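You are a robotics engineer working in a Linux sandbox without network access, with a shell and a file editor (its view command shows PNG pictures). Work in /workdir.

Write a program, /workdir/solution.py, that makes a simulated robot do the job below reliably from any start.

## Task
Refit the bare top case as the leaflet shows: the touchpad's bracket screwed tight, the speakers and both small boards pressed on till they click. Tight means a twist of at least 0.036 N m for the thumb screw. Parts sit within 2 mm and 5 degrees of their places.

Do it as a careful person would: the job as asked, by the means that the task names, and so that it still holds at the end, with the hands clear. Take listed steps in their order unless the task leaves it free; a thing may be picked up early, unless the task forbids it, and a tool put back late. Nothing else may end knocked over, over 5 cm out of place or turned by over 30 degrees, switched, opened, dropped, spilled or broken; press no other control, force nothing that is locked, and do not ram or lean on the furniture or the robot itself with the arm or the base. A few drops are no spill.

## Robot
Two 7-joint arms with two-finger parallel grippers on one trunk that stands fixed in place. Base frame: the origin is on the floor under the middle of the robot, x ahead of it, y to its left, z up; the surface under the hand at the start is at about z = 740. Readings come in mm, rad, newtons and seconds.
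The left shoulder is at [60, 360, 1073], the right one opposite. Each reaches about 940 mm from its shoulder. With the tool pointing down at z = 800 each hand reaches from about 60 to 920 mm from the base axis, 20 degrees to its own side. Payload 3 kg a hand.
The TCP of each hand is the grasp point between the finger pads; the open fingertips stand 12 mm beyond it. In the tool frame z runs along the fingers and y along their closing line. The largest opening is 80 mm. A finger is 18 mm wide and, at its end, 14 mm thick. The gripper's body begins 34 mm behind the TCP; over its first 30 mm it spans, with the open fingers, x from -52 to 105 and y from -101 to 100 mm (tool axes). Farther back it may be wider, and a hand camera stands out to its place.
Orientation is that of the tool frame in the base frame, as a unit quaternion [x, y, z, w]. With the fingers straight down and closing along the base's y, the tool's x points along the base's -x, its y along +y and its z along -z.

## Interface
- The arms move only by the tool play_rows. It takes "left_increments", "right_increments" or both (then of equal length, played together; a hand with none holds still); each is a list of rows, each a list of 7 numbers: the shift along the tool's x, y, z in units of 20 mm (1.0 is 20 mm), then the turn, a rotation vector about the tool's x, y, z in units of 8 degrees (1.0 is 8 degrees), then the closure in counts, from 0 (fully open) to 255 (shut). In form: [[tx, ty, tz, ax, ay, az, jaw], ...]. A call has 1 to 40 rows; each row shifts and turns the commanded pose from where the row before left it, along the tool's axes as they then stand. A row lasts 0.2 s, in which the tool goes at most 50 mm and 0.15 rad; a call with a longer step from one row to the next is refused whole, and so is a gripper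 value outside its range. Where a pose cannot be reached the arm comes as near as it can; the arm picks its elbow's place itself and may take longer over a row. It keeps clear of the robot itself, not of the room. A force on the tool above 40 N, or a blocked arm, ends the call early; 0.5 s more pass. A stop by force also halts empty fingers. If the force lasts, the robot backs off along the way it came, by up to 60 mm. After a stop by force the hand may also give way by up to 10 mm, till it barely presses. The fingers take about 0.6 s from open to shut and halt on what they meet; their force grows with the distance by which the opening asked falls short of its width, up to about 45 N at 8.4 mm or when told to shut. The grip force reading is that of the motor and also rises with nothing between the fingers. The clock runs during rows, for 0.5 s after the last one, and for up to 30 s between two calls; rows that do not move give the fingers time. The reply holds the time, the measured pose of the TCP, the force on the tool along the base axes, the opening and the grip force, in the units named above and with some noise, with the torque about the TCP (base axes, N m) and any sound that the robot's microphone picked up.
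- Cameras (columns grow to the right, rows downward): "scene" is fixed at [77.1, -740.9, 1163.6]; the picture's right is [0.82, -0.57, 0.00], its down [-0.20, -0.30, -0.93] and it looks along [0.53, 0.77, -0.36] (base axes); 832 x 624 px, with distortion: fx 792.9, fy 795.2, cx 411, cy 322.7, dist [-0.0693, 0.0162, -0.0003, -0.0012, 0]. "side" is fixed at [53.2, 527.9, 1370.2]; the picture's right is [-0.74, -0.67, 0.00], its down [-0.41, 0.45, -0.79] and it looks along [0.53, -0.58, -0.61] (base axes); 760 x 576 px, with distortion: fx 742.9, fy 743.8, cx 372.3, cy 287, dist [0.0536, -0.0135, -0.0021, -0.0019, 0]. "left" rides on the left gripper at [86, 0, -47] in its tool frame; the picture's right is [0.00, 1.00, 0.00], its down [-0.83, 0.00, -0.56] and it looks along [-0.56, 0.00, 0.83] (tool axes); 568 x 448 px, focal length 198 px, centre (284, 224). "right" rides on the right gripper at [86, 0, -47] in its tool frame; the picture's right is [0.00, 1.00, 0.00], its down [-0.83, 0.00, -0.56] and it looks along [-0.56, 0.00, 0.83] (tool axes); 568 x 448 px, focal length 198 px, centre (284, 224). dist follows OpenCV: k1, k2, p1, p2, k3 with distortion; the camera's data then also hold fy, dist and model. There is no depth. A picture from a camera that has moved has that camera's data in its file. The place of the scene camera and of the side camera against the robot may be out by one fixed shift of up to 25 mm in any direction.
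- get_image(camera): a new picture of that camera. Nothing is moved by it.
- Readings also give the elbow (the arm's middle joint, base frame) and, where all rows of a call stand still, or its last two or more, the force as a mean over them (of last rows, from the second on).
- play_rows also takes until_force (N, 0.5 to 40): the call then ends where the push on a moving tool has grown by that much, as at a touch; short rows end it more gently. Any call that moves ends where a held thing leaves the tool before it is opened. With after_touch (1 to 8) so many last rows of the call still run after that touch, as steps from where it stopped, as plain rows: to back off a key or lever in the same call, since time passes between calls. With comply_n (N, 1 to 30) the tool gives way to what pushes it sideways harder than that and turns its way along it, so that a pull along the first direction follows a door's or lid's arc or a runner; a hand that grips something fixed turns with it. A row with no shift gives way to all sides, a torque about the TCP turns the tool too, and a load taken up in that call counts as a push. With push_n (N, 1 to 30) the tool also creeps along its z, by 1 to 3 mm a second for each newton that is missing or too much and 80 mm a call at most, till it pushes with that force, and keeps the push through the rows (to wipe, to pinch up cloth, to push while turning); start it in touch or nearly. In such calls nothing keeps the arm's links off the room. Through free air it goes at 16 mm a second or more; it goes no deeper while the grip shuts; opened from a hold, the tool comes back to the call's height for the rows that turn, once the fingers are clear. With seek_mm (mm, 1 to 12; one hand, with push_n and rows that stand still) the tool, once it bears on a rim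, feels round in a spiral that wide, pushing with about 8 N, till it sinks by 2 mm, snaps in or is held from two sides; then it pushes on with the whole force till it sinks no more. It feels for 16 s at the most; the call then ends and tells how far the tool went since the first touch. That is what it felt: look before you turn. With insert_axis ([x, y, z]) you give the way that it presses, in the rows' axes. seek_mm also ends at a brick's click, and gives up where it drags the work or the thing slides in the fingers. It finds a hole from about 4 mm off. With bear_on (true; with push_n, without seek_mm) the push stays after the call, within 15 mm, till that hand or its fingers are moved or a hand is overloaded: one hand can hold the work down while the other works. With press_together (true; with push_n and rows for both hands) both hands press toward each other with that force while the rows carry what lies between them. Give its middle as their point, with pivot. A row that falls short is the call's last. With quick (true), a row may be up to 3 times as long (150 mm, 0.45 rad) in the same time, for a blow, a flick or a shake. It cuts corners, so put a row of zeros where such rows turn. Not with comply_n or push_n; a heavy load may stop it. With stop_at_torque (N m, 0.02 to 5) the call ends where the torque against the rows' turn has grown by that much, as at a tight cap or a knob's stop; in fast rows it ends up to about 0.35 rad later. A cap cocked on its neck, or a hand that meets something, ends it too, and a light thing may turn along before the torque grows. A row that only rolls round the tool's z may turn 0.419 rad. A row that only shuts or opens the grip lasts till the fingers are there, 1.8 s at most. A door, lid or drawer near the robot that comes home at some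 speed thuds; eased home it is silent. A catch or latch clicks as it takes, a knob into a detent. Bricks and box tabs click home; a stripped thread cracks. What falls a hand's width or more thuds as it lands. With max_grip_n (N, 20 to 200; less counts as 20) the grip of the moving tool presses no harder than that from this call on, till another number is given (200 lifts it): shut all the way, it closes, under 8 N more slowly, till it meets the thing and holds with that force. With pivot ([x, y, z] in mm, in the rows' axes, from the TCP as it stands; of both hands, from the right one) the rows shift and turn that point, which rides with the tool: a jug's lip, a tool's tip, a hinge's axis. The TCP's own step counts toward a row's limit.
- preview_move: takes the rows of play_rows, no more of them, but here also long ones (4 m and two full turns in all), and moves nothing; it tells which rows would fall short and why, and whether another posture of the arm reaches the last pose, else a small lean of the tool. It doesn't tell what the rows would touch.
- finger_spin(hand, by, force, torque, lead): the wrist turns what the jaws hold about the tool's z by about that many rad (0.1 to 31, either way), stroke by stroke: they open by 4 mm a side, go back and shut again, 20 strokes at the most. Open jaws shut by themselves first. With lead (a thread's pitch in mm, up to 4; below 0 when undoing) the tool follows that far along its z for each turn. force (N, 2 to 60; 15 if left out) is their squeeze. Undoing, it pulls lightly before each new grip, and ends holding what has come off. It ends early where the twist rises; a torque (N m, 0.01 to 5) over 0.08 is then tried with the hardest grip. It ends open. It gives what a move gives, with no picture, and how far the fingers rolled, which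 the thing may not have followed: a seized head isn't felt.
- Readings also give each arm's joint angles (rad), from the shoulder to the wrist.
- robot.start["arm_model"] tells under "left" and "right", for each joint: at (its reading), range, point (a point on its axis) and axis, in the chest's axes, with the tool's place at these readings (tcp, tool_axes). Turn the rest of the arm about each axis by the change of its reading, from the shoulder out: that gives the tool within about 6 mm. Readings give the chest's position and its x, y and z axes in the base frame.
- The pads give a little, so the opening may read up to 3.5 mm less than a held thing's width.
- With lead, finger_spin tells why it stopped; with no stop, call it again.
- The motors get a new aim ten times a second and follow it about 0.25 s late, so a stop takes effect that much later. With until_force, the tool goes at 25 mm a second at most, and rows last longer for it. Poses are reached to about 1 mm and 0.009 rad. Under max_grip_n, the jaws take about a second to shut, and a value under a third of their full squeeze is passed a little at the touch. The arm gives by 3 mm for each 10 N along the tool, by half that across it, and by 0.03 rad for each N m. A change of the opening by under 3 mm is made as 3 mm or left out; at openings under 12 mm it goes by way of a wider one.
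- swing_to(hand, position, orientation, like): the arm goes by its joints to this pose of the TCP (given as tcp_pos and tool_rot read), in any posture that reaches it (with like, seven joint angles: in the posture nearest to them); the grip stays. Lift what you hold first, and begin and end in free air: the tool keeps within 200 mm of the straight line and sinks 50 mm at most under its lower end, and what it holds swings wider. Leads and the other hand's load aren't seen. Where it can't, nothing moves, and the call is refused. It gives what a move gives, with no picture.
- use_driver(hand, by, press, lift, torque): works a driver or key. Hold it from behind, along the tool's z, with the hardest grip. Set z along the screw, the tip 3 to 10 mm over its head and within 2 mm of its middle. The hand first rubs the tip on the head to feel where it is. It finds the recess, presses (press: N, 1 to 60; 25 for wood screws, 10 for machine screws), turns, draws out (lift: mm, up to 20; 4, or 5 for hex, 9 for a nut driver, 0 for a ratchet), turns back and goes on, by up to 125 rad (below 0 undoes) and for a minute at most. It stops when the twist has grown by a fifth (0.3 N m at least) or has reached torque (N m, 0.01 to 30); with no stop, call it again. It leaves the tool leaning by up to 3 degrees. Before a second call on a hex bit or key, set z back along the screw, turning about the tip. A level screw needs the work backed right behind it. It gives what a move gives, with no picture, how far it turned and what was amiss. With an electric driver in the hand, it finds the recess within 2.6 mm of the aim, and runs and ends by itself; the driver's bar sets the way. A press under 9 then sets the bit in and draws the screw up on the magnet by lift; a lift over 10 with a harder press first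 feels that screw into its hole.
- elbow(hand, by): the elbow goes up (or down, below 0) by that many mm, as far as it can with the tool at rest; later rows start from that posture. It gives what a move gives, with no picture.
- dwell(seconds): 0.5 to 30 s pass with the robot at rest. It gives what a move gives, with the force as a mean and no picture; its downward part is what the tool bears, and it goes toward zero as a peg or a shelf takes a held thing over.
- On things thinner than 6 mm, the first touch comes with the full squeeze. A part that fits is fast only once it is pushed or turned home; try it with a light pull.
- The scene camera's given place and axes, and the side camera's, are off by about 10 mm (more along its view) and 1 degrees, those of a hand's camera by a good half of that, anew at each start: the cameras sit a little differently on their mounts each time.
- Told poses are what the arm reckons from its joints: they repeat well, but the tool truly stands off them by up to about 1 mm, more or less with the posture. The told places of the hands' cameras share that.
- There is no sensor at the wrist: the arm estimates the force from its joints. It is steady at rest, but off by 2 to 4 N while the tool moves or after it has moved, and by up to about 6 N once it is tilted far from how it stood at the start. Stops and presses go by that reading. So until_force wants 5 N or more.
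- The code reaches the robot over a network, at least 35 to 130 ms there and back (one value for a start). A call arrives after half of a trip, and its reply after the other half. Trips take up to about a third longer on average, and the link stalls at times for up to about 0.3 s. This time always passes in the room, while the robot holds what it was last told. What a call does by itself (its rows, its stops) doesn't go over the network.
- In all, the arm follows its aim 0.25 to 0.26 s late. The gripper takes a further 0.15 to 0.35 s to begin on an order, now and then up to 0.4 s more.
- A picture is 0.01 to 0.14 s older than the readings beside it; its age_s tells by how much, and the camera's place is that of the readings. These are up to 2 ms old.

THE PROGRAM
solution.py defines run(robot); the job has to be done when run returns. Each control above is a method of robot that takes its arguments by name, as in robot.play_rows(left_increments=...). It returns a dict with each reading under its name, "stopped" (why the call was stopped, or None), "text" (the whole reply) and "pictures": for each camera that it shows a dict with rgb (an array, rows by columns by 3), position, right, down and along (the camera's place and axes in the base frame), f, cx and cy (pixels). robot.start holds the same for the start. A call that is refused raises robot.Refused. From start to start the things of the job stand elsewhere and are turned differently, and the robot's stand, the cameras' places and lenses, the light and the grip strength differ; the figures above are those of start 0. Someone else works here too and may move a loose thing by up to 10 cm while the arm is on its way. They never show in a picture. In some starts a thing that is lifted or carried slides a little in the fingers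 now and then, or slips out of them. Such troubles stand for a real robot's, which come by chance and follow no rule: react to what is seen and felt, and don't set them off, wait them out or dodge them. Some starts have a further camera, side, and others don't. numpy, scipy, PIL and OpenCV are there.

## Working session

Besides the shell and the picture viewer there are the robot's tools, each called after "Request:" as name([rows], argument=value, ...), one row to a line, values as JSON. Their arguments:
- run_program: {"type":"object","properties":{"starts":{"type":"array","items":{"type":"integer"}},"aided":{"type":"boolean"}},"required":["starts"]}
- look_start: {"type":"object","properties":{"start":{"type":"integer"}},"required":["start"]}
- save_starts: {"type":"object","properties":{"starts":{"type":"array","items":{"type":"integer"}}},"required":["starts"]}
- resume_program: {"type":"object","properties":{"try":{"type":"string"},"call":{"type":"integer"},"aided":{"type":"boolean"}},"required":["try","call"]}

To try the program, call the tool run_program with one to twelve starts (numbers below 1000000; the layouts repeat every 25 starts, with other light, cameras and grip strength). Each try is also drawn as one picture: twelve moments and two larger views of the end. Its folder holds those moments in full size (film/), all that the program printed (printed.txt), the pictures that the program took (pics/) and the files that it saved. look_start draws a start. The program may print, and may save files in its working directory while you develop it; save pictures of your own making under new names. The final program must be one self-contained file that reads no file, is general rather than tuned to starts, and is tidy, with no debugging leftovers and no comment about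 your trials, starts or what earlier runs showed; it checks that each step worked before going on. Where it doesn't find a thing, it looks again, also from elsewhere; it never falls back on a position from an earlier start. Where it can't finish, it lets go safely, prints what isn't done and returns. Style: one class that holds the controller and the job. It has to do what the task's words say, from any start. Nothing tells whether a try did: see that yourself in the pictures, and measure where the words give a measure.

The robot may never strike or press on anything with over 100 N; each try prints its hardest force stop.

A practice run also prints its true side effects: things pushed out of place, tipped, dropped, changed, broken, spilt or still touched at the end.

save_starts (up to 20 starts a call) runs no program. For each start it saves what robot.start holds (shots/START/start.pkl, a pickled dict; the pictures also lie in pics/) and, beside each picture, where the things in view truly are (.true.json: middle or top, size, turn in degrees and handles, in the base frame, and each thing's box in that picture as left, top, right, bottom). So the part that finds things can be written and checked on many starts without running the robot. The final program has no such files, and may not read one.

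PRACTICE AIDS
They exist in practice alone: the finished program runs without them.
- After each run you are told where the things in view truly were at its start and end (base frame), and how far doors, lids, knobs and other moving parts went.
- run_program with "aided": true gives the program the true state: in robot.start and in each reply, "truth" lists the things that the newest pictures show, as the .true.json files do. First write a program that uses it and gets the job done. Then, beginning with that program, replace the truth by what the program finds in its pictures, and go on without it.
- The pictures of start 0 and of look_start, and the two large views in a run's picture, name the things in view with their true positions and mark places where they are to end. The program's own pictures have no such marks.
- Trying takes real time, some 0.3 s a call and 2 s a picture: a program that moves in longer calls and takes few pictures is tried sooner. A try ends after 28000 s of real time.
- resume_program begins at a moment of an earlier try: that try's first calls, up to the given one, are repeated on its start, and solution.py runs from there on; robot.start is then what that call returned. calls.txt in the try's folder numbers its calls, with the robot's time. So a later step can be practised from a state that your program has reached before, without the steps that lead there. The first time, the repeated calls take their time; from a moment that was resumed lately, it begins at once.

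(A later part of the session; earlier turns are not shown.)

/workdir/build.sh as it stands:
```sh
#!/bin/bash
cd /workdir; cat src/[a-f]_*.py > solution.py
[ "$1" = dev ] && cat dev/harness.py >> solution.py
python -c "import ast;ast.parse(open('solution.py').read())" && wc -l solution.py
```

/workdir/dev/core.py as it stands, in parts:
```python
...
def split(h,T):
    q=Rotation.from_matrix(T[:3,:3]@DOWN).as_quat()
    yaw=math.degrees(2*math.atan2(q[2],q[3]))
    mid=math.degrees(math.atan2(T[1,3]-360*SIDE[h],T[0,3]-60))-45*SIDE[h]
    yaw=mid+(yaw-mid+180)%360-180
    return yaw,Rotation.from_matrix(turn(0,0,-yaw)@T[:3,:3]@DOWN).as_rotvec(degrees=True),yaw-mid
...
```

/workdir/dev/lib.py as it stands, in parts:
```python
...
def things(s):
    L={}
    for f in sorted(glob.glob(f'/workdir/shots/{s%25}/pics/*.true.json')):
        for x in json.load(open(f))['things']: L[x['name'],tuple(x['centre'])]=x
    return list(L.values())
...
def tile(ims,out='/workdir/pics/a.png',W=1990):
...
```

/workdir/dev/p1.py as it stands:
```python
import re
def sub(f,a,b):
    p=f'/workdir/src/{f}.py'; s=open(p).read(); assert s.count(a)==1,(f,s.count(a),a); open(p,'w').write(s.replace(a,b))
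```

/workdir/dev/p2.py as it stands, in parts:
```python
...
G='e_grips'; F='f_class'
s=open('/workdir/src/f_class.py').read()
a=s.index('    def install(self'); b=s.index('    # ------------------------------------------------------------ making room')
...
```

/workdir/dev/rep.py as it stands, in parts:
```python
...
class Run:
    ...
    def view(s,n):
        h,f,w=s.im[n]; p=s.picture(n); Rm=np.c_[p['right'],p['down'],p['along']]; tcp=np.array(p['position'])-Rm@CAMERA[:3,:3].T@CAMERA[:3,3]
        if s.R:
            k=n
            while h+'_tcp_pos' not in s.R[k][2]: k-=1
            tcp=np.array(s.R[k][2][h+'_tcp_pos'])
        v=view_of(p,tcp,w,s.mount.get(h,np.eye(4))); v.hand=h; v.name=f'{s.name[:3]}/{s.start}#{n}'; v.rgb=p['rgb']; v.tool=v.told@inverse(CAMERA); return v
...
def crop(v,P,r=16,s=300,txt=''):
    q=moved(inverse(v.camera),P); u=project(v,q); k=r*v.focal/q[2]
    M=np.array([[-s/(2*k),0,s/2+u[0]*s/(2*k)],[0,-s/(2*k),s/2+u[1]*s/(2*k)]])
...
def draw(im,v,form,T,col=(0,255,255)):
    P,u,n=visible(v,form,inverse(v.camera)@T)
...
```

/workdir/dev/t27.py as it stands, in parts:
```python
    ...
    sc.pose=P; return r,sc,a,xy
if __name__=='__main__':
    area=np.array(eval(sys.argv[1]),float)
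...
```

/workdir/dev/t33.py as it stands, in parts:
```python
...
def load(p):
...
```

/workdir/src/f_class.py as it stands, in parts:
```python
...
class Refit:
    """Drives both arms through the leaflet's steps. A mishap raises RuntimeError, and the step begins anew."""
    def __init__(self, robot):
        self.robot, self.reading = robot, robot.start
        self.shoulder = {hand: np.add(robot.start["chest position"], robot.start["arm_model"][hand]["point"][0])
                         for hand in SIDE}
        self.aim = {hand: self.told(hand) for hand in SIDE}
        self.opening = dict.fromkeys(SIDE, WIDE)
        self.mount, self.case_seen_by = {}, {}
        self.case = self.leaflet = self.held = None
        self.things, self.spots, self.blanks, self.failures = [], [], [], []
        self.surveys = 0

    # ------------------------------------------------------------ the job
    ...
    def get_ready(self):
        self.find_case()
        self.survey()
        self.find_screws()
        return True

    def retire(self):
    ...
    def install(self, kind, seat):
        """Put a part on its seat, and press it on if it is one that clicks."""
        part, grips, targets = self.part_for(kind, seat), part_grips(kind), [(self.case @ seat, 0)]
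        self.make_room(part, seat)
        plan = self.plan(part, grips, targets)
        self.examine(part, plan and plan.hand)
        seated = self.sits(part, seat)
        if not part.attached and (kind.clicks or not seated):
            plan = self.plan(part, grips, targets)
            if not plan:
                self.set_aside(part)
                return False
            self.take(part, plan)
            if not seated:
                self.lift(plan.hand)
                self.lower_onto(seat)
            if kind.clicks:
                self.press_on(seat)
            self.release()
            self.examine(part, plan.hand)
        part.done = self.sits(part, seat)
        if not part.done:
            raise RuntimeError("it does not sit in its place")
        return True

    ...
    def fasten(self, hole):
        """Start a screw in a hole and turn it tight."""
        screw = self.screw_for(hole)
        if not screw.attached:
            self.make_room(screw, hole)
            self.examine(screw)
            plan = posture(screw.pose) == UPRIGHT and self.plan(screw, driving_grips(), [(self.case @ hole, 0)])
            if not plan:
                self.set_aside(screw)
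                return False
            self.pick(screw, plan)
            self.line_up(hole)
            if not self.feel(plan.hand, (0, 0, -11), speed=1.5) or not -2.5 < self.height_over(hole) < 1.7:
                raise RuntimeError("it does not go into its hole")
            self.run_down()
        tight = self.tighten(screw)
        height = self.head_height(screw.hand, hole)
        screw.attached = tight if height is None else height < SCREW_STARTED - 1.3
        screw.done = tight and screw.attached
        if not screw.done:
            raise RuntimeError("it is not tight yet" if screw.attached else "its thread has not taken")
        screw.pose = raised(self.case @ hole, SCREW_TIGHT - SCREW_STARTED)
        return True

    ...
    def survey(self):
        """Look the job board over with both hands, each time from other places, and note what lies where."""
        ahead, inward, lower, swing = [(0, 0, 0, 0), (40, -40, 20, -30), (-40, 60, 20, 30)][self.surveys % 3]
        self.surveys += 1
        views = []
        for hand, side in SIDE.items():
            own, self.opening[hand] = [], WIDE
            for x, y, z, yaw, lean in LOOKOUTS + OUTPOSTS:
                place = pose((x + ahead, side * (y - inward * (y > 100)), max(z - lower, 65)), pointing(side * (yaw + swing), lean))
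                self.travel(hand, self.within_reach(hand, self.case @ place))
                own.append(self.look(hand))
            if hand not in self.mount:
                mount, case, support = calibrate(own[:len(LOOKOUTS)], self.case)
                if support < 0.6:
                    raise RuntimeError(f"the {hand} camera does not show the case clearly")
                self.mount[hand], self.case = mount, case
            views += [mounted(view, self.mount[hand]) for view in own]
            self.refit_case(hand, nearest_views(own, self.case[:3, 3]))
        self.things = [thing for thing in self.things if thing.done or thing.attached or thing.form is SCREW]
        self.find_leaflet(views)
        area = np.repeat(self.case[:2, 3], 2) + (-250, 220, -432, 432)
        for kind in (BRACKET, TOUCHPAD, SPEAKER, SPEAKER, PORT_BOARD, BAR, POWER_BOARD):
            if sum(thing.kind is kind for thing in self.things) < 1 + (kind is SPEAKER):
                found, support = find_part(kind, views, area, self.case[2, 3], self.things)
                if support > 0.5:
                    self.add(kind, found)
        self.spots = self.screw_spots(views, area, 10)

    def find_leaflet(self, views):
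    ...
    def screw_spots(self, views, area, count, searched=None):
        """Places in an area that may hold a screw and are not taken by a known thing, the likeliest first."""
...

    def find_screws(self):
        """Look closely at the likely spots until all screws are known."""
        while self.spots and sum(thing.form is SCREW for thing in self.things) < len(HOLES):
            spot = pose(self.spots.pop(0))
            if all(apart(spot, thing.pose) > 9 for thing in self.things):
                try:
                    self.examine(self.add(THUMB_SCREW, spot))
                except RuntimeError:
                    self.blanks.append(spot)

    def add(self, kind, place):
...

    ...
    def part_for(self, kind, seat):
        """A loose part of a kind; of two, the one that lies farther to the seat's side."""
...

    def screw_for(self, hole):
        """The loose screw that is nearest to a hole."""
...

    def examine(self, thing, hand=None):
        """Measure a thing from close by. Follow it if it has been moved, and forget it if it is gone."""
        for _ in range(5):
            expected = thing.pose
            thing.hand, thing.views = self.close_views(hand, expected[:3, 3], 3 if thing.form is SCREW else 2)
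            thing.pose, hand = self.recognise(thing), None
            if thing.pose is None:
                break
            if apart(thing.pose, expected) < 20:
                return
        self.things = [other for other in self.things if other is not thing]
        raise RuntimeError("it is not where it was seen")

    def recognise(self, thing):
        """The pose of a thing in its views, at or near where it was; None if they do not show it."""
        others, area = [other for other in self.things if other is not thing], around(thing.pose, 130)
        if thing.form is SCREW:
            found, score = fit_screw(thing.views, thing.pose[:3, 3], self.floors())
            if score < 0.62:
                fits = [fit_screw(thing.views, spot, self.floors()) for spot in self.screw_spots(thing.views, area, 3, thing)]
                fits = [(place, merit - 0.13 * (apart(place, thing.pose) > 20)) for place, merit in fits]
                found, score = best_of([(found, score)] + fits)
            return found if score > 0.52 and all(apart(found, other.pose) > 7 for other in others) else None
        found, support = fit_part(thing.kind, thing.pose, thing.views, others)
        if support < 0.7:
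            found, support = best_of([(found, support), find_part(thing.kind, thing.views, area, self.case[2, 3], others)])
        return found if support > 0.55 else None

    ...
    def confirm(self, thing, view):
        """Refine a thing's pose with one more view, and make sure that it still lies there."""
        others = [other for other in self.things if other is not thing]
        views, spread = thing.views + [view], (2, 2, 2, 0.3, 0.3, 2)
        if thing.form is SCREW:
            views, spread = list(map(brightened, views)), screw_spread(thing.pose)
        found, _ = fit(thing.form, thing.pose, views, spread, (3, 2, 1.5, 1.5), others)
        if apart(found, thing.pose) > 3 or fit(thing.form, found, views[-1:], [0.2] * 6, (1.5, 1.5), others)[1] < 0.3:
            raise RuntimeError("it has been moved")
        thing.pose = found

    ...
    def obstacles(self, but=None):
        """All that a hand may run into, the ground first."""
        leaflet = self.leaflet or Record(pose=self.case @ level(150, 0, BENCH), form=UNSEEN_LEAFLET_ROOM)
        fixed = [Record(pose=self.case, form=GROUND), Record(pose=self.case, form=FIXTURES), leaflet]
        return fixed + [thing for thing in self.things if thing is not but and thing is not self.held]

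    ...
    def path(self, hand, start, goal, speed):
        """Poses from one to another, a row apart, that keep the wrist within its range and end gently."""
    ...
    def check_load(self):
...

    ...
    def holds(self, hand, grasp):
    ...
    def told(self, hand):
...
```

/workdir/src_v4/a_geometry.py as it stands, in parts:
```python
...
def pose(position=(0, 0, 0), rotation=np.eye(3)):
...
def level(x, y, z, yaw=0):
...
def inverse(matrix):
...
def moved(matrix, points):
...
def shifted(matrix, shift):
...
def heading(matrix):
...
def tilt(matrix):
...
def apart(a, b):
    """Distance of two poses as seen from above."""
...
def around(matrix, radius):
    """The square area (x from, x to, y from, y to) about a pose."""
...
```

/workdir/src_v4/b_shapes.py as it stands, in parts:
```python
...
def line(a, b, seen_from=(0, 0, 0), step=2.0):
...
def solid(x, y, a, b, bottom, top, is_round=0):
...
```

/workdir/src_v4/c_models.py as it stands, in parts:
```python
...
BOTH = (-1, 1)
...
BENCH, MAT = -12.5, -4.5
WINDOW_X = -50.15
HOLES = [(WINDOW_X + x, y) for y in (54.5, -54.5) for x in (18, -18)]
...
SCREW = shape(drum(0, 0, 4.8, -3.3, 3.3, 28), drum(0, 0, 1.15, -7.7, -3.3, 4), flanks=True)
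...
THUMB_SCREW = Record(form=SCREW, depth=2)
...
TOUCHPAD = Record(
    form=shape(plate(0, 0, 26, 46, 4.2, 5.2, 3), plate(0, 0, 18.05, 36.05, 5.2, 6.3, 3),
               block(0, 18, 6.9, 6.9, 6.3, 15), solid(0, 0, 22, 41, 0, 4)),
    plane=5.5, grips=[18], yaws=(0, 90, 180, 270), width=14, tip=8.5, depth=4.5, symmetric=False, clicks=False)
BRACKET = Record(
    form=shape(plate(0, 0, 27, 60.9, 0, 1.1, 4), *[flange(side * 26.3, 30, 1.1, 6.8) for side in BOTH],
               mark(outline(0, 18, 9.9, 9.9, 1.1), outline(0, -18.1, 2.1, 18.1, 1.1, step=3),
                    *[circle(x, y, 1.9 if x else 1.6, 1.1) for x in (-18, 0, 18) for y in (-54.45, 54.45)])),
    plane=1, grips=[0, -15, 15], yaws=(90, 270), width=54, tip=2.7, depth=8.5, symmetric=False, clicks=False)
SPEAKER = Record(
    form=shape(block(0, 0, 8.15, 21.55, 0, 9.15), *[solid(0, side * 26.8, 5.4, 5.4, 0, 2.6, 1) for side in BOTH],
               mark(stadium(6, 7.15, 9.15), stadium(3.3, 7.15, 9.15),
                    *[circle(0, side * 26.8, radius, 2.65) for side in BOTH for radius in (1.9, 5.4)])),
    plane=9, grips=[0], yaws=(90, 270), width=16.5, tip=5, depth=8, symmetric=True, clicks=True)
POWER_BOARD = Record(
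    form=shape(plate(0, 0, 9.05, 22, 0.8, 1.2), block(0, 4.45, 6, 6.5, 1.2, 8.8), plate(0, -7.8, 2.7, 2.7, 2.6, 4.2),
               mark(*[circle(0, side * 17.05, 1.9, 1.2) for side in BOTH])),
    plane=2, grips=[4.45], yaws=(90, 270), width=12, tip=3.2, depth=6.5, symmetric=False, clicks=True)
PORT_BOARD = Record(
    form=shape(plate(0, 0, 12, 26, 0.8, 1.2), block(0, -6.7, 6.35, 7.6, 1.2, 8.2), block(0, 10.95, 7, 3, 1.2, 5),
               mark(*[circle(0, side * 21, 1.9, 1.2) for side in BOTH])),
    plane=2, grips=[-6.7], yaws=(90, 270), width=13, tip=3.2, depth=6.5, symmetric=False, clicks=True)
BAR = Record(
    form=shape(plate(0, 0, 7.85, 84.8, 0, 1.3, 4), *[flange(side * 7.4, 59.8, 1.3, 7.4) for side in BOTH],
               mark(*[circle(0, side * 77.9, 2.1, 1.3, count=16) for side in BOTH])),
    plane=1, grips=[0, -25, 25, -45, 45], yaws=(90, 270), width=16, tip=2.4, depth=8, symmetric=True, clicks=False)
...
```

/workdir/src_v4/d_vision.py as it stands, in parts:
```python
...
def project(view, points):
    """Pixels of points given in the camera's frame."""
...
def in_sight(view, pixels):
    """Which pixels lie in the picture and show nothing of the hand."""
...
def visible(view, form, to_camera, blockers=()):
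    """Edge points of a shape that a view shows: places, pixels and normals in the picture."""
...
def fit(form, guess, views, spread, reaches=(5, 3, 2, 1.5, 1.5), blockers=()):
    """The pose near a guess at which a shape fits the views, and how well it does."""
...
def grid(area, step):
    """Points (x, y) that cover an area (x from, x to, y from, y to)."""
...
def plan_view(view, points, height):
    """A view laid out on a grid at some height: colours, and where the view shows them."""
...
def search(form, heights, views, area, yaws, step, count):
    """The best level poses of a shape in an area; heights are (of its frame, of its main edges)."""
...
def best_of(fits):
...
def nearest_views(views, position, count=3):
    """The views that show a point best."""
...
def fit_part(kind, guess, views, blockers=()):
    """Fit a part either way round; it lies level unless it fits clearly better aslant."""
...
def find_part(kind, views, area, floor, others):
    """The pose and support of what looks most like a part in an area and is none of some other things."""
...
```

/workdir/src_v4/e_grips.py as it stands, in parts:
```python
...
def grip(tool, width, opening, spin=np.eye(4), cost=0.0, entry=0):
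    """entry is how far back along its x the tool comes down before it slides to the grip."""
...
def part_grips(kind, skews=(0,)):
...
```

```bash
cd /workdir && python - <<'E'
import sys; sys.path.insert(0,'dev')
from p1 import sub
sub('d_vision','''    return tops[np.argsort(-score[tops[:, 0], tops[:, 1]])[:count]]
''','''    tops = tops[np.argsort(-score[tops[:, 0], tops[:, 1]])[:5 * count]]
    twins = np.tril(np.abs(tops[:, None] - tops).max(2) <= radius, -1)
    return tops[~twins.any(1)][:count]
''')
E
cat > dev/t42.py <<'E'
from rep import *
R=Run('021_start249'); C=R.case['right']
true=C@level(-14.6,-148.8,2.5)
f=lambda T:'%s t%.0f'%((inverse(C)@T)[:3,3].round(1),tilt(T))
area=np.repeat(C[:2,3],2)+(-250,220,-432,432)
for name,ns,ar in (('close',(649,651),around(C@level(-18.8,-97.8,0),130)),('s1',[n for n in R.im if 658<=n<=701],area),('s2',[n for n in R.im if 704<=n<=749],area)):
    views=[R.view(n) for n in ns]; kind=POWER_BOARD
    yaws = np.arange(-90, 270, 230 / kind.form.edges[:, 1].max())
    for lift in (-3,.5,4,8):
        g=search(kind.form,(C[2,3]+lift,kind.plane),views,ar,yaws,1.5,40)
        for i,x in enumerate(g):
            if apart(x,true)<8:
                a,s=fit_part(kind,x,views); b,s2=fit_part(kind,a,views); print(name,lift,'rank',i,f(x),heading(x),'->',f(a),'%.2f'%s,'->',f(b),'%.2f'%s2)
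    ims=[crop(v,true[:3,3],35,250) for v in nearest_views(views,true[:3,3])]
    tile(ims,f'/workdir/pics/t42{name}.png',750)
cv2.imwrite('/workdir/pics/t42.png',np.vstack([cv2.imread(f'/workdir/pics/t42{n}.png') for n in ('close','s1','s2')]))
E
cd dev && python t42.py
```

```text
close -3 rank 7 [ -13.8 -151.3   -3.2] t0 -178.18181818181827 -> [ -14.4 -150.8   -1.8] t0 0.47 -> [ -14.4 -149.8   -1.7] t6 0.47
close 0.5 rank 20 [ -15.3 -151.3    0.3] t0 -6.363636363636374 -> [ -14.2 -150.2    1.1] t0 0.44 -> [ -14.2 -150.2    1.1] t0 0.43
close 4 rank 11 [ -15.3 -151.3    3.8] t0 -6.363636363636374 -> [ -14.7 -150.2    3.1] t12 0.60 -> [ -14.6 -150.     2.9] t17 0.74
close 8 rank 8 [ -15.3 -152.8    7.8] t0 -178.18181818181827 -> [ -14.6 -152.9    4.6] t0 0.42 -> [ -15.  -151.7    3.8] t7 0.51
s2 -3 rank 25 [ -11.5 -150.    -3.2] t0 -6.363636363636374 -> [ -12.8 -150.    -0.2] t8 0.52 -> [ -14.2 -150.2    2.4] t16 0.84
s2 0.5 rank 25 [ -13.  -150.     0.3] t0 -6.363636363636374 -> [ -13.4 -150.1    0.8] t13 0.62 -> [ -14.2 -150.2    2.5] t16 0.84
s2 4 rank 13 [ -14.5 -150.     3.8] t0 -6.363636363636374 -> [ -14.2 -150.2    2.4] t16 0.84 -> [ -14.2 -150.2    2.5] t16 0.84
s2 8 rank 11 [ -16.  -151.5    7.8] t0 -6.363636363636374 -> [ -15.8 -151.2    5.3] t8 0.54 -> [ -14.2 -150.2    2.5] t16 0.83
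```

View /workdir/pics/t42.png

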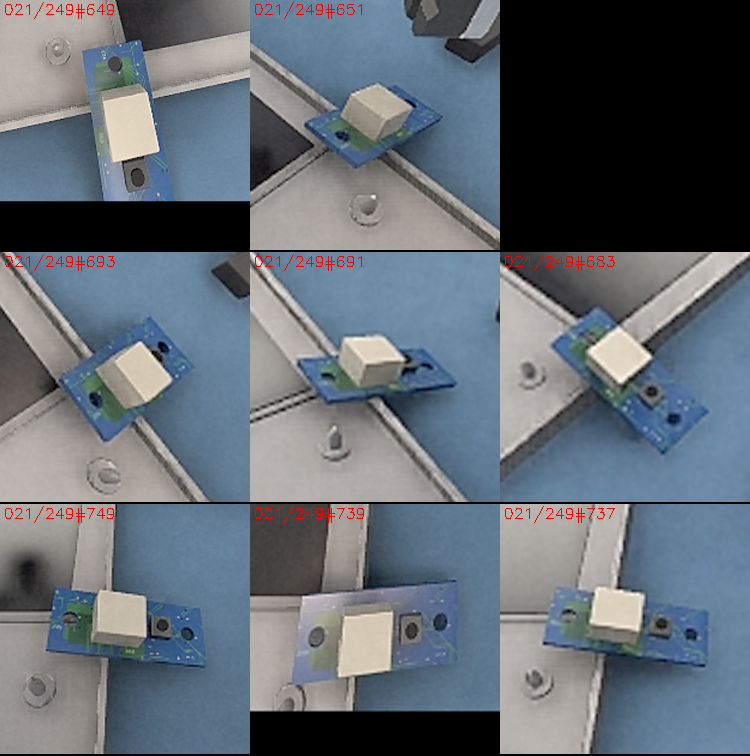

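```bash
cd /workdir && cat > dev/t43.py <<'E'
import glob,re,sys
for f in sorted(sum((glob.glob(f'/workdir/runs/{r}_*/log.txt') for r in sys.argv[1:]),[])):
    L=open(f).read().split('\n'); last=-9
    for i,l in enumerate(L):
        if 'slipped out' in l and '!!' in l:
            if i-last>3:
                P=[re.search(r'#\d+ \w (\d+) <(\S+) (\S+) (\S+) .*?w (\S+)',k) for k in L[max(0,i-40):i]]; P=[p for p in P if p and True]
                txt=L[i-1].split('J')[-1][35:110]
                rec=[re.search(r'recognise -> (<.*>)',k) for k in L[i:i+70]]; rec=[r[1] for r in rec if r][:1]
                print(f.split('/')[-2],l.split()[1],'from',P[-2].groups()[1:],'to',P[-1].groups(),'found',rec,txt)
            last=i
E
python dev/t43.py 016 018 020 021 022
```

```text
016_start115 line_up from ('-45.0', '250.0', '43.3', '52.9') to ('11', '-50.4', '-1.0', '42.6', '17.6') found ['<-50.2 0.5 2.8 y0.2 t0.1>'] .6 y-89.9 t0.2> w 17.6 F [0.6, -0.8, 0.9]  stopped in row 11 (left hand): t
016_start115 line_up from ('-171.6', '-172.0', '38.5', '9.0') to ('14', '-76.3', '36.0', '44.9', '0.0') found ['<-100.4 -380.7 3.3 y0.0 t0.0>'] 9 y-6.8 t0.4> w 0.0 F [-0.2, -2.8, 0.8]  stopped in row 12 (left hand): the
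016_start115 hand_over from ('-150.3', '-135.5', '61.5', '0.8') to ('18', '-226.4', '106.9', '155.1', '24.6') found ['<-171.7 -56.5 0.2 y-105.5 t90.0>'] 155.1 y40.9 t33.1> w 24.6 F [1.1, -3.1, 0.7]  stopped in row 10 (right hand
018_start128 set_down from ('-69.4', '-104.1', '41.9', '16.0') to ('7', '-172.1', '-31.5', '37.2', '20.8') found ['<-169.1 -5.6 3.8 y-17.6 t0.0>'] .2 y87.4 t0.3> w 20.8 F [0.2, -2.4, -1.1]  
018_start132 line_up from ('-45.0', '250.5', '43.4', '53.0') to ('11', '-47.4', '120.7', '42.9', '0.0') found ['<-46.3 180.4 6.2 y-2.4 t2.2>'] 2.9 y-91.3 t0.4> w 0.0 F [-0.6, 0.4, -0.2]  stopped in row 5 (left hand): t
018_start132 line_up from ('-202.9', '-267.0', '39.1', '8.6') to ('16', '-154.3', '-205.8', '40.6', '2.6') found ['<-170.5 -222.7 0.8 y70.7 t90.0>'] 40.6 y-74.9 t0.2> w 2.6 F [0.0, -0.7, 0.9]  stopped in row 5 (left hand): t
018_start132 line_up from ('-9.7', '-312.6', '45.4', '11.7') to ('9', '-19.0', '-220.7', '43.5', '0.0') found ['<-14.2 -260.2 -3.5 y-0.2 t0.0>'] 3.5 y89.7 t0.1> w 0.0 F [1.1, -3.7, 0.3]  stopped in row 4 (right hand): th
018_start172 line_up from ('-10.8', '-312.5', '44.8', '11.7') to ('9', '-28.9', '-138.8', '43.0', '0.0') found ['<-23.7 -179.4 0.6 y-1.9 t9.8>'] 3.0 y90.2 t0.2> w 0.0 F [-2.3, -0.5, -0.2]  stopped in row 7 (right hand): 
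020_start201 line_up from ('33.0', '-32.1', '45.9', '13.2') to ('20', '-19.3', '-0.7', '43.6', '0.0') found ['<6.4 -13.4 0.6 y68.1 t0.0>'] pped in row 12 (right hand): the held thing left the tool; the commanded po
020_start201 set_down from ('-324.8', '530.0', '237.6', '20.4') to ('30', '-176.0', '29.5', '49.9', '0.0') found ['<-172.9 39.4 0.9 y84.1 t90.0>'] ped in row 26 (right hand): the held thing left the tool; the commanded pos
020_start203 line_up from ('-168.3', '-111.8', '38.6', '8.6') to ('14', '-102.9', '-31.9', '42.2', '2.5') found ['<-124.0 -58.2 3.4 y0.1 t0.1>'] pped in row 6 (left hand): the held thing left the tool; the commanded pose
020_start223 line_up from ('119.8', '177.5', '41.0', '13.1') to ('26', '20.1', '84.0', '41.2', '0.0') found ['<56.9 104.5 3.2 y98.8 t3.1>'] pped in row 15 (left hand): the held thing left the tool; the commanded pos
021_start233 line_up from ('82.4', '170.0', '47.0', '12.7') to ('22', '-50.2', '16.8', '42.8', '0.0') found ['<-45.4 3.4 -0.5 y3.4 t0.1>'] pped in row 22 (left hand): the held thing left the tool; the commanded pos
021_start233 lift from ('-150.8', '-30.2', '14.4', '8.7') to ('4', '-150.8', '-30.7', '25.9', '3.1') found ['<-150.6 -30.9 3.1 y-0.1 t0.1>'] l_force=15 stopped in row 4 (right hand): the held thing left the tool; the
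021_start233 hand_over from ('-137.1', '-30.6', '33.2', '1.6') to ('14', '-150.3', '-34.5', '41.9', '0.0') found ['<-149.8 2.8 0.4 y-81.8 t90.0>'] topped in row 14 (right hand): the held thing left the tool; the commanded 
021_start233 hand_over from ('-147.2', '-29.2', '33.5', '1.6') to ('14', '-148.0', '-31.7', '35.8', '0.0') found ['<-156.3 -24.2 0.6 y156.1 t90.0>'] ped in row 5 (right hand): the held thing left the tool; the commanded pose
021_start235 set_down from ('-150.1', '-60.1', '33.4', '8.7') to ('3', '-149.3', '-61.2', '17.6', '0.0') found ['<-150.6 -60.2 0.0 y-1.4 t90.0>'] ped in row 3 (left hand): the held thing left the tool; the commanded pose 
021_start235 lift from ('-105.3', '-274.7', '17.3', '15.2') to ('4', '-105.2', '-275.3', '29.6', '0.0') found ['<-104.5 -275.5 3.4 y1.9 t6.1>'] l_force=15 stopped in row 4 (left hand): the held thing left the tool; the 
021_start240 line_up from ('-100.7', '-380.6', '37.9', '8.7') to ('13', '-75.2', '-119.1', '44.0', '0.0') found [] d: thud | stopped in row 10 (right hand): the held thing left the tool; the
021_start246 line_up from ('-200.0', '-293.2', '39.1', '8.6') to ('12', '-161.4', '-238.5', '41.0', '0.0') found ['<-188.4 -272.4 0.4 y68.9 t90.0>'] opped in row 3 (right hand): the held thing left the tool; the commanded po
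021_start247 hand_over from ('-32.4', '-167.5', '39.9', '1.6') to ('26', '-144.8', '-40.2', '101.9', '0.0') found ['<-128.0 44.3 0.2 y-134.8 t90.1>'] ped in row 24 (right hand): the held thing left the tool; the commanded pos
021_start249 line_up from ('-10.8', '-209.1', '44.8', '10.7') to ('13', '-18.9', '-93.6', '43.3', '0.0') found ['<6.1 32.8 4.2 y179.7 t0.1>'] pped in row 5 (right hand): the held thing left the tool; the commanded pos
022_start229 set_down from ('-162.9', '29.0', '33.9', '0.8') to ('3', '-162.4', '28.8', '17.9', '0.6') found ['<-156.0 89.6 0.3 y-179.2 t90.0>'] 
```

```bash
cd /workdir && python - <<'E'
import sys; sys.path.insert(0,'dev')
from p1 import sub
sub('d_vision','''    aslant, support = best_of(fit(kind.form, guess @ level(0, 0, 0, yaw), views, (3, 3, 3, 4, 4, 4), (6, 4, 3, 2, 1.5, 1.5), blockers)
                              for yaw in ((0,) if kind.symmetric else (0, 180)))
''','''    measure = partial(fit, kind.form, views=views, spread=(3, 3, 3, 4, 4, 4), reaches=(6, 4, 3, 2, 1.5, 1.5), blockers=blockers)
    aslant, support = best_of(measure(guess @ level(0, 0, 0, yaw)) for yaw in ((0,) if kind.symmetric else (0, 180)))
    if tilt(aslant) > 4:
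        aslant, support = best_of([(aslant, support), measure(aslant)])
''')
sub('d_vision','''    fits = []
    for lift in (-3, 0.5, 4, 8):
        guesses = search(kind.form, (floor + lift, kind.plane), views, area, yaws, 1.5, 40)
        guesses = [guess for guess in guesses if all(apart(guess, other.pose) > 16 for other in others if other.form is not SCREW)]
        fits += [fit_part(kind, guess, views) for guess in guesses[:8]]
    return best_of(fits)
''','''    ranked, best = [], (None, 0)
    for lift in (-3, 0.5, 4, 8):
        guesses = search(kind.form, (floor + lift, kind.plane), views, area, yaws, 1.5, 50)
        ranked += enumerate(guess for guess in guesses
                            if all(apart(guess, other.pose) > 16 for other in others if other.form is not SCREW))
    for rank, guess in sorted(ranked, key=lambda item: item[0]):
        if rank < 8 or best[1] < 0.62:
            best = best_of([best, fit_part(kind, guess, views)])
    return best
''')
sub('f_class','''            rows, aim = [], self.aim[hand]
''','''            rows, start, aim = [], self.aim[hand], self.aim[hand]
''')
sub('f_class','''            self.check_load()
''','''            self.check_load(hand, start)
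''')
sub('f_class','''    def check_load(self):
        thing = self.held
        if thing and not self.holds(thing.hand, thing.grip):
            below = self.told(thing.hand) @ inverse(thing.grip.tool)
            self.held, thing.pose = None, level(*below[:2, 3], self.case[2, 3], heading(below))
''','''    def check_load(self, hand, start):
        """Notice a lost load. It will lie a little way back on the move from start, since a stop takes time."""
        thing = self.held
        if thing and not self.holds(thing.hand, thing.grip):
            way = (self.told(hand) - start)[:3, 3] * (hand == thing.hand)
            below = shifted(self.told(thing.hand), -way * 40 / max(np.linalg.norm(way), 40)) @ inverse(thing.grip.tool)
            self.held, thing.pose = None, level(*below[:2, 3], self.case[2, 3], heading(below))
''')
E
cat > dev/t42.py <<'E'
from rep import *
R=Run('021_start249'); C=R.case['right']
f=lambda T:'%s t%.0f'%((inverse(C)@T)[:3,3].round(1),tilt(T))
area=np.repeat(C[:2,3],2)+(-250,220,-432,432)
for name,ns,ar in (('close',(649,651),around(C@level(-18.8,-97.8,0),130)),('s1',[n for n in R.im if 658<=n<=701],area),('s2',[n for n in R.im if 704<=n<=749],area)):
    views=[R.view(n) for n in ns]; t=time.time()
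    a,s=find_part(POWER_BOARD,views,ar,C[2,3],[]); print(name,f(a),s,time.time()-t)
E
cd dev && python t42.py
```

```text
close [ 6.3 31.3  4.1] t0 0.623634808390801 1.120455026626587
s1 [ 219.2 -238.8   -3. ] t28 0.6292573165112222 8.387634992599487
s2 [ -14.2 -150.2    2.5] t16 0.8349596299862558 5.388090133666992
```

```bash
cd /workdir && cat > dev/t42.py <<'E'
from rep import *
R=Run('021_start249'); C=R.case['right']
f=lambda T:'%s t%.0f'%((inverse(C)@T)[:3,3].round(1),tilt(T))
area=np.repeat(C[:2,3],2)+(-250,220,-432,432); ims=[]
for name,ns,ar in (('close',(649,651),around(C@level(-18.8,-97.8,0),130)),('s1',[n for n in R.im if 658<=n<=701],area)):
    views=[R.view(n) for n in ns]; t=time.time()
    a,s=find_part(POWER_BOARD,views,ar,C[2,3],[]); print(name,f(a),s,time.time()-t)
    for v in nearest_views(views,a[:3,3]):
        print(len(visible(v,POWER_BOARD.form,inverse(v.camera)@a)[0]),np.linalg.norm(v.camera[:3,3]-a[:3,3]))
        ims.append(draw(crop(v,a[:3,3],40,300),v,POWER_BOARD.form,a))
tile(ims,'/workdir/pics/t42.png',1500)
E
cd dev && python t42.py
```

```text
close [ 6.3 31.3  4.1] t0 0.623634808390801 1.0612351894378662
111 192.56548018213542
0 145.00303223884958
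s1 [ 219.2 -238.8   -3. ] t28 0.6292573165112222 8.26775860786438
70 301.43201692071443
69 337.1902810765062
57 395.99689702732115
```

View /workdir/pics/t42.png

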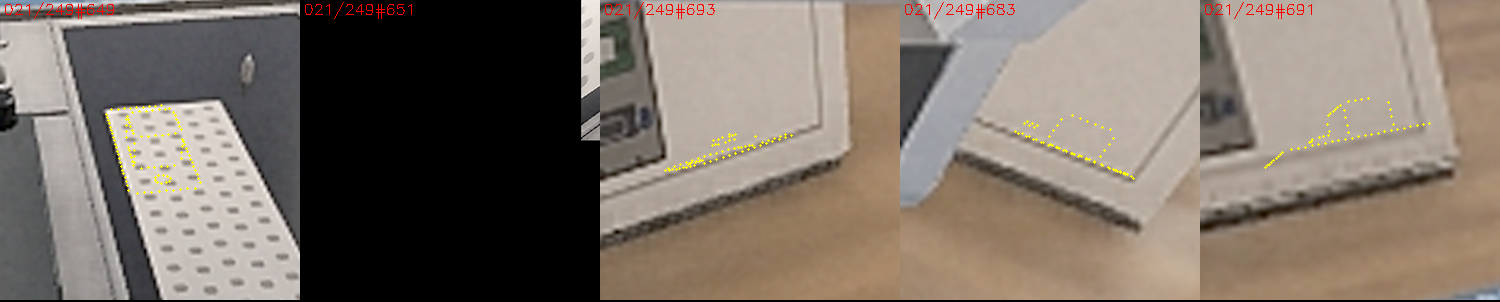

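```bash
cd /workdir && sed -i 's/if rank < 8 or best\[1\] < 0.62:/if rank < 8 or best[1] < 0.7:/' src/d_vision.py && cat > dev/t44.py <<'E'
from rep import *
rows=[]
for run in ('021_start240','021_start226'):
    R=Run(run); views=[R.view(n) for n in R.im if 2<n<50]; ims=[]
    for i,j in ((-1,-1),(-1,1),(1,-1),(1,1)):
        C=R.case['left' if j>0 else 'right']; c=np.array([i*88,j*140,3.]); 
        v=min((v for v in views if in_sight(v,project(v,moved(inverse(v.camera)@C,c)))),key=lambda v:np.linalg.norm((v.camera[:3,3]-moved(C,c))*(2,2,1)))
        g=grid((c[0]-25,c[0]+25,c[1]-25,c[1]+25),1/7); P=moved(C,np.dstack([g,g[...,0]*0+3]))
        im=plan_view(v,P[...,:2],P[0,0,2])[0][...,::-1].clip(0,255).astype(np.uint8).copy()
        for k in range(-20,21,5): cv2.line(im,(175+7*k,0),(175+7*k,8),(0,0,255)); cv2.line(im,(0,175+7*k),(8,175+7*k),(0,0,255))
        cv2.rectangle(im,(175-98,175-84),(175+98,175+84),(0,255,255)); ims.append(im)
    rows.append(np.hstack(ims))
cv2.imwrite('/workdir/pics/t44.png',np.vstack(rows))
E
cd dev && python t44.py
```

```text
(no output)
```

View /workdir/pics/t44.png

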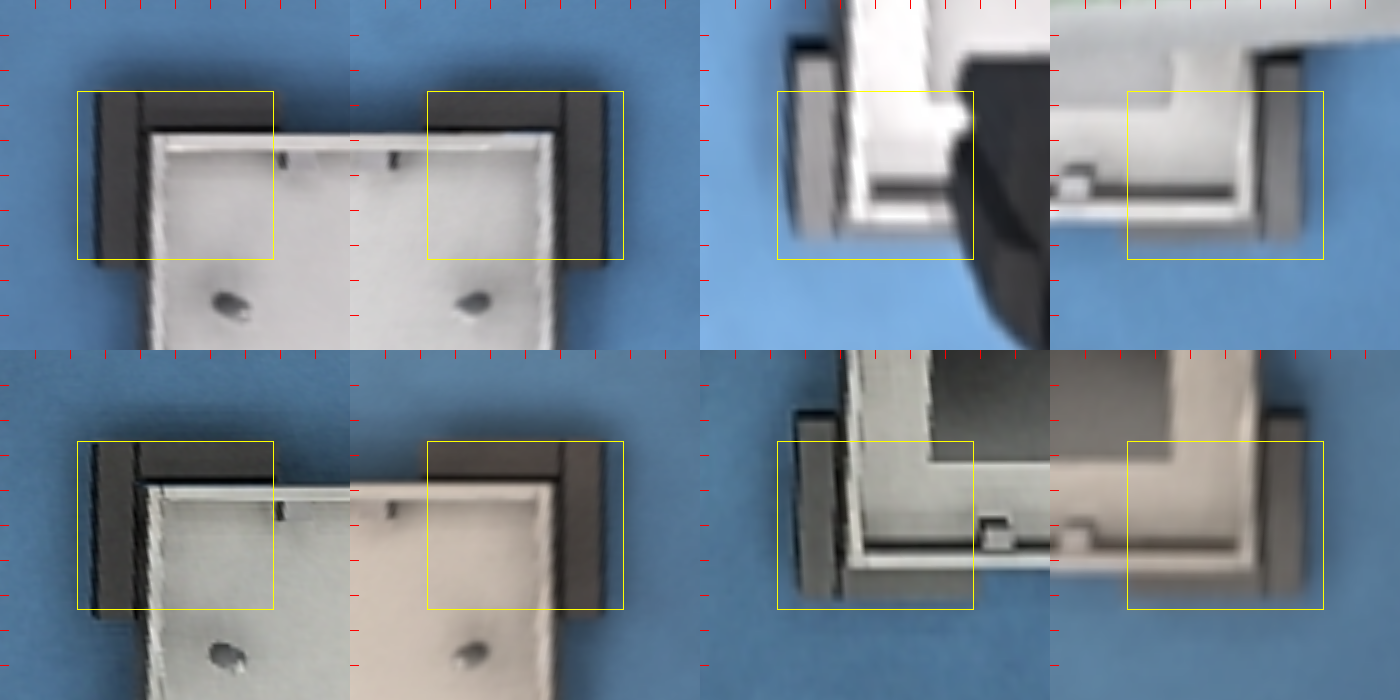

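```bash
cd /workdir && python - <<'E'
import sys; sys.path.insert(0,'dev')
from p1 import sub
sub('c_models','''*[solid(i * 88, j * 140, 12, 14, MAT, 3) for i in BOTH for j in BOTH],''','''*[solid(i * 87, j * 147, 13, 3, MAT, 2) for i in BOTH for j in BOTH],
                 *[solid(i * 97, j * 137, 3, 13, MAT, 2) for i in BOTH for j in BOTH],''')
E
cat > dev/t45.py <<'E'
from rep import *
def job(R,hand,fitted,known=()):
    J=Refit.__new__(Refit); J.case=R.case[hand]; J.things=[]; J.blanks=[]; J.leaflet=None; J.held=None
    for kind,seat in ((TOUCHPAD,(WINDOW_X,0,-3.8)),(BRACKET,(WINDOW_X,0,2.7))): J.add(kind,J.case@level(*seat)).done=True
    for h in HOLES[:fitted]: J.add(THUMB_SCREW,J.case@level(*h,7.5)).done=True
    for k,p in ((SPEAKER,(-135.4,300.5,4.4,-6)),(SPEAKER,(-135.5,200,4.3,8)),(POWER_BOARD,(-10.4,-214,3.7)),(PORT_BOARD,(-10,-305,3.8)),(BAR,(-105,-275,3.6,2))): J.add(k,J.case@level(*p))
    return J
if __name__=='__main__':
  for run,true,sets in (('021_start240',(-87.4,-154.4),((426,430),(479,522),(598,641))),):
    R=Run(run); J=job(R,'right',3)
    for a,b in sets:
        views=[R.view(n) for n in R.im if a<=n<=b]; t=time.time()
        area=np.repeat(J.case[:2,3],2)+(-250,220,-432,432) if len(views)>5 else around(J.case@level(-75,-119,0),130)
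        sp=J.screw_spots(views,area,10 if len(views)>5 else 3); print(a,'%.0fs'%(time.time()-t),[tuple(moved(inverse(J.case),s)[:2].round().astype(int).tolist()) for s in sp])
E
cd dev && python t45.py
```

```text
426 2s [(-35, -60), (-88, -151), (-19, -209)]
479 10s [(-91, -154), (62, -306), (-209, 384), (-142, 315), (-143, 212), (-139, 183), (-197, -391), (62, -192), (-134, -391), (-59, 290)]
598 11s [(-90, -154), (-130, 323), (-28, 21), (63, -305), (108, -366), (-62, 17), (63, -191), (-28, -24), (-21, -208), (-22, -226)]
```

```bash
cd /workdir && python - <<'E'
import sys; sys.path.insert(0,'dev')
from p1 import sub
f='f_class'
sub(f,'''        self.things, self.spots, self.blanks, self.failures = [], [], [], []
        self.surveys = 0
''','''        self.things, self.blanks, self.failures = [], [], []
        self.surveys, self.lost = 0, False
''')
sub(f,'''        self.survey()
        self.find_screws()
        return True
''','''        self.survey()
        return True
''')
sub(f,'''        """Put a part on its seat, and press it on if it is one that clicks."""
        part, grips, targets = self.part_for(kind, seat), part_grips(kind), [(self.case @ seat, 0)]
''','''        """Put a part on its seat, and press it on if it is one that clicks. Of two alike, take the one on the seat's side."""
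        part = max(self.at_hand(kind), key=lambda each: each.pose[1, 3] * seat[1, 3])
        grips, targets = part_grips(kind), [(self.case @ seat, 0)]
''')
sub(f,'''        """Start a screw in a hole and turn it tight."""
        screw = self.screw_for(hole)
''','''        """Start the nearest loose screw in a hole and turn it tight."""
        screw = min(self.at_hand(THUMB_SCREW), key=lambda each: apart(each.pose, self.case @ hole))
''')
sub(f,'''            if sum(thing.kind is kind for thing in self.things) < 1 + (kind is SPEAKER):
''','''            if self.count(kind) < 1 + (kind is SPEAKER):
''')
sub(f,'''        self.spots = self.screw_spots(views, area, 10)
''','''        if self.count(THUMB_SCREW) < len(HOLES):
            self.find_screws(self.screw_spots(views, area, 10))
        self.lost = False
''')
s=open('src/f_class.py').read()
a=s.index('    def find_screws(self):'); b=s.index('    def examine(self')
s=s[:a]+'''    def find_screws(self, spots):
        """Look closely at likely spots until all screws are known."""
        for spot in map(pose, spots):
            if self.count(THUMB_SCREW) < len(HOLES) and all(apart(spot, thing.pose) > 9 for thing in self.things):
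                screw = self.add(THUMB_SCREW, spot)
                try:
                    self.examine(screw)
                except RuntimeError:
                    self.forget(screw)
                    self.blanks.append(spot)

    def add(self, kind, place):
        self.things.append(Record(kind=kind, form=kind.form, pose=place, hand=None, views=[], done=False, attached=False))
        return self.things[-1]

    def forget(self, thing):
        self.things, self.lost = self.others(thing), True

    def others(self, thing):
        return [other for other in self.things if other is not thing]

    def count(self, kind):
        return sum(thing.kind is kind for thing in self.things)

    def loose(self, kind=None):
        return [thing for thing in self.things if not thing.done and (kind is None or thing.kind is kind)]

    def at_hand(self, kind):
        """The loose things of a kind. If none is known, or anything has been lost, the board is looked over first."""
        if self.lost or not self.loose(kind):
            self.survey()
        if not self.loose(kind):
            raise RuntimeError("it is not in sight")
        return self.loose(kind)

'''+s[b:]
open('src/f_class.py','w').write(s)
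sub(f,'''        self.things = [other for other in self.things if other is not thing]
        raise RuntimeError("it is not where it was seen")''','''        self.forget(thing)
        raise RuntimeError("it is not where it was seen")''')
sub(f,'''others, area = [other for other in self.things if other is not thing], around(thing.pose, 130)''','''others, area = self.others(thing), around(thing.pose, 130)''')
sub(f,'''        others = [other for other in self.things if other is not thing]
        views, spread = thing.views + [view], (2, 2, 2, 0.3, 0.3, 2)
''','''        views, spread, others = thing.views + [view], (2, 2, 2, 0.3, 0.3, 2), self.others(thing)
''')
sub(f,'''        return fixed + [thing for thing in self.things if thing is not but and thing is not self.held]''','''        return fixed + [thing for thing in self.others(but) if thing is not self.held]''')
E
grep -n "part_for\|screw_for\|self.spots" src/*.py dev/harness.py
```

```text
(no output)
```

```bash
cd /workdir && ./build.sh dev && cd dev && (seq 0 24 | OMP_NUM_THREADS=1 xargs -P2 -n13 python t15.py 2>&1 | cut -c1-170 | tail -28)
```

```text
1619 solution.py
Traceback (most recent call last):
  File "/workdir/dev/t15.py", line 38, in <module>
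    for n,k,seat in STEPS_BEFORE_SCREWS: o.append(n[:2]+':'+go(r,r.part_for(k,level(*seat)),level(*seat)))
                                                                 ^^^^^^^^^^
AttributeError: 'Refit' object has no attribute 'part_for'
Traceback (most recent call last):
  File "/workdir/dev/t15.py", line 38, in <module>
    for n,k,seat in STEPS_BEFORE_SCREWS: o.append(n[:2]+':'+go(r,r.part_for(k,level(*seat)),level(*seat)))
                                                                 ^^^^^^^^^^
AttributeError: 'Refit' object has no attribute 'part_for'
```

```bash
cd /workdir/dev && sed -i '1a Refit.part_for=lambda s,k,seat:max(s.loose(k),key=lambda p:p.pose[1,3]*seat[1,3]); Refit.screw_for=lambda s,h:min(s.loose(THUMB_SCREW),key=lambda p:apart(p.pose,s.case@h))' t15.py && head -3 t15.py | cut -c1-100 && (seq 0 24 | OMP_NUM_THREADS=1 xargs -P2 -n13 python t15.py 2>&1 | cut -c1-190 | tail -28)
```

```text
from t11 import *
Refit.part_for=lambda s,k,seat:max(s.loose(k),key=lambda p:p.pose[1,3]*seat[1,3]); Refit.screw_for=l
def mk(s):
13 to:l1/L0 br:l3/L0 S:l3/L0 S:l4/L0 S:r3/L0 S:r4/L0 lef:l3/L0 rig:l3/L0 pow:r1/L0 por:r2/L0 sup:r1/L0 0
14 Ar1/L0 to:l1/L0 br:l3/L0 S:l3/L0 S:l4/L0 S:Ar8/L8>l3/L0 S:r4/L0 lef:l3/L0 rig:l3/L0 pow:l2/L0 por:r2/L0 sup:l1/L0 2
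15 Al8/L0 to:l1/L0 br:l3/L0 S:Hl3/L0>l3/L0 S:l4/L0 S:r3/L0 S:r4/L0 lef:l3/L0 rig:l3/L0 pow:l5/L0 por:r2/L0 sup:l1/L0 0
16 to:l7/L10 br:l3/L0 S:l3/L0 S:l4/L0 S:Ar13/L20>l3/L0 S:Ar16/L30>l4/L0 lef:l3/L0 rig:l3/L0 pow:>r1/L0>l2/L0 por:r2/L0 sup:l11/L15 1
17 to:l1/L0 br:l3/L0 S:l3/L0 S:l4/L0 S:Ar6/L0>l3/L0 S:r4/L0 lef:l3/L0 rig:l3/L0 pow:l1/L0 por:r2/L0 sup:l1/L0 1
0 Ar3/L0 Ar4/L0 Al2/L0 to:l2/L0 br:r2/L0 S:l3/L0 S:l4/L0 S:r3/L0 S:r4/L0 lef:l3/L0 rig:l3/L0 pow:r1/L0 por:r2/L0 sup:r1/L0 4
1 ANONE Ar4/L0 to:r2/L0 br:l3/L0 S:Hl3/L0>l3/L0 S:l4/L0 S:r3/L0 S:r4/L0 lef:l3/L0 rig:l3/L0 pow:r2/L0 por:r2/L0 sup:r1/L0 1
2 to:l7/L15 br:l3/L0 S:l3/L0 S:l4/L0 S:r3/L0 S:r4/L0 lef:l3/L0 rig:l3/L0 pow:r6/L8 por:r2/L0 sup:r7/L8 0
3 to:l2/L0 br:l3/L0 S:l3/L0 S:r4/L0 S:r3/L0 S:r4/L0 lef:l3/L0 rig:l3/L0 pow:r1/L0 por:r2/L0 sup:r1/L0 0
18 to:l2/L0 br:l3/L0 S:l3/L0 S:Al14/L15>Hl3/L0>l4/L0 S:Ar7/L0>Ur11/L0>r3/L0 S:r4/L0 lef:l3/L0 rig:l3/L0 pow:r1/L0 por:r2/L0 sup:r1/L0 3
4 to:l1/L0 br:l3/L0 S:l3/L0 S:r4/L0 S:r3/L0 S:ANONE>Hl3/L0>r4/L0 lef:l3/L0 rig:r5/L0 pow:r9/L15 por:r2/L0 sup:r13/L20 0
19 to:l5/L10 br:l3/L0 S:l3/L0 S:l4/L0 S:Ar10/L20>l3/L0 S:r5/L0 lef:l3/L0 rig:l3/L0 pow:l17/L30 por:r3/L0 sup:l7/L8 1
20 to:l1/L0 br:l3/L0 S:l3/L0 S:Ar7/L0>l4/L0 S:r3/L0 S:l4/L0 lef:l3/L0 rig:l3/L0 pow:l9/L20 por:r2/L0 sup:l4/L0 1
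21 to:r1/L0 br:l3/L0 S:Ar5/L0>l3/L0 S:Hr1/L0>l4/L0 S:r3/L0 S:r4/L0 lef:l3/L0 rig:l3/L0 pow:r1/L0 por:r2/L0 sup:r1/L0 1
5 Ar1/L0 Al2/L0 to:l1/L0 br:l3/L0 S:l3/L0 S:l4/L0 S:r3/L0 S:r4/L0 lef:l3/L0 rig:l3/L0 pow:r2/L0 por:r2/L0 sup:r1/L0 3
22 to:l9/L20 br:l3/L0 S:l3/L0 S:l4/L0 S:Hr1/L0>r3/L0 S:r4/L0 lef:l3/L0 rig:l3/L0 pow:r6/L8 por:r2/L0 sup:r7/L8 0
6 to:l2/L0 br:l3/L0 S:l3/L0 S:l4/L0 S:r3/L0 S:r4/L0 lef:l3/L0 rig:l3/L0 pow:l4/L0 por:r2/L0 sup:l1/L0 0
7 to:l1/L0 br:l3/L0 S:l3/L0 S:l4/L0 S:l3/L0 S:r4/L0 lef:l3/L0 rig:l3/L0 pow:l1/L0 por:r2/L0 sup:l1/L0 0
8 to:l2/L0 br:l3/L0 S:l3/L0 S:Hl1/L0>l4/L0 S:r3/L0 S:Ar5/L0>Hr3/L0>r4/L0 lef:l3/L0 rig:l3/L0 pow:r1/L0 por:r2/L0 sup:r1/L0 1
23 Ar3/L0 to:l2/L0 br:l3/L0 S:l3/L0 S:l4/L0 S:r3/L0 S:r4/L0 lef:l3/L0 rig:l3/L0 pow:r1/L0 por:r2/L0 sup:r1/L0 1
9 Al2/L0 to:l1/L0 br:l3/L0 S:l3/L0 S:Ar7/L0>l4/L0 S:r3/L0 S:r4/L0 lef:l3/L0 rig:l3/L0 pow:l4/L0 por:r2/L0 sup:l1/L0 1
10 to:l2/L0 br:l3/L0 S:Ar5/L0>Hr3/L0>l3/L0 S:l4/L0 S:Ar10/L8>Hr3/L0>l3/L0 S:Hr8/L0>l4/L0 lef:l3/L0 rig:l3/L0 pow:l4/L0 por:r2/L0 sup:l1/L0 1
24 Ar3/L0 Al3/L0 to:r2/L0 br:r2/L0 S:r3/L0 S:r4/L0 S:r3/L0 S:r4/L0 lef:l3/L0 rig:l3/L0 pow:r2/L0 por:r2/L0 sup:r1/L0 2
11 to:r4/L8 br:l2/L0 S:Hr1/L0>r3/L0 S:r4/L0 S:r3/L0 S:Ar5/L0>r4/L0 lef:r3/L0 rig:r3/L0 pow:r2/L0 por:r2/L0 sup:r1/L0 1
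12 to:l2/L0 br:l3/L0 S:l3/L0 S:l4/L0 S:r3/L0 S:r4/L0 lef:l3/L0 rig:l3/L0 pow:r2/L0 por:r2/L0 sup:r1/L0 0
```

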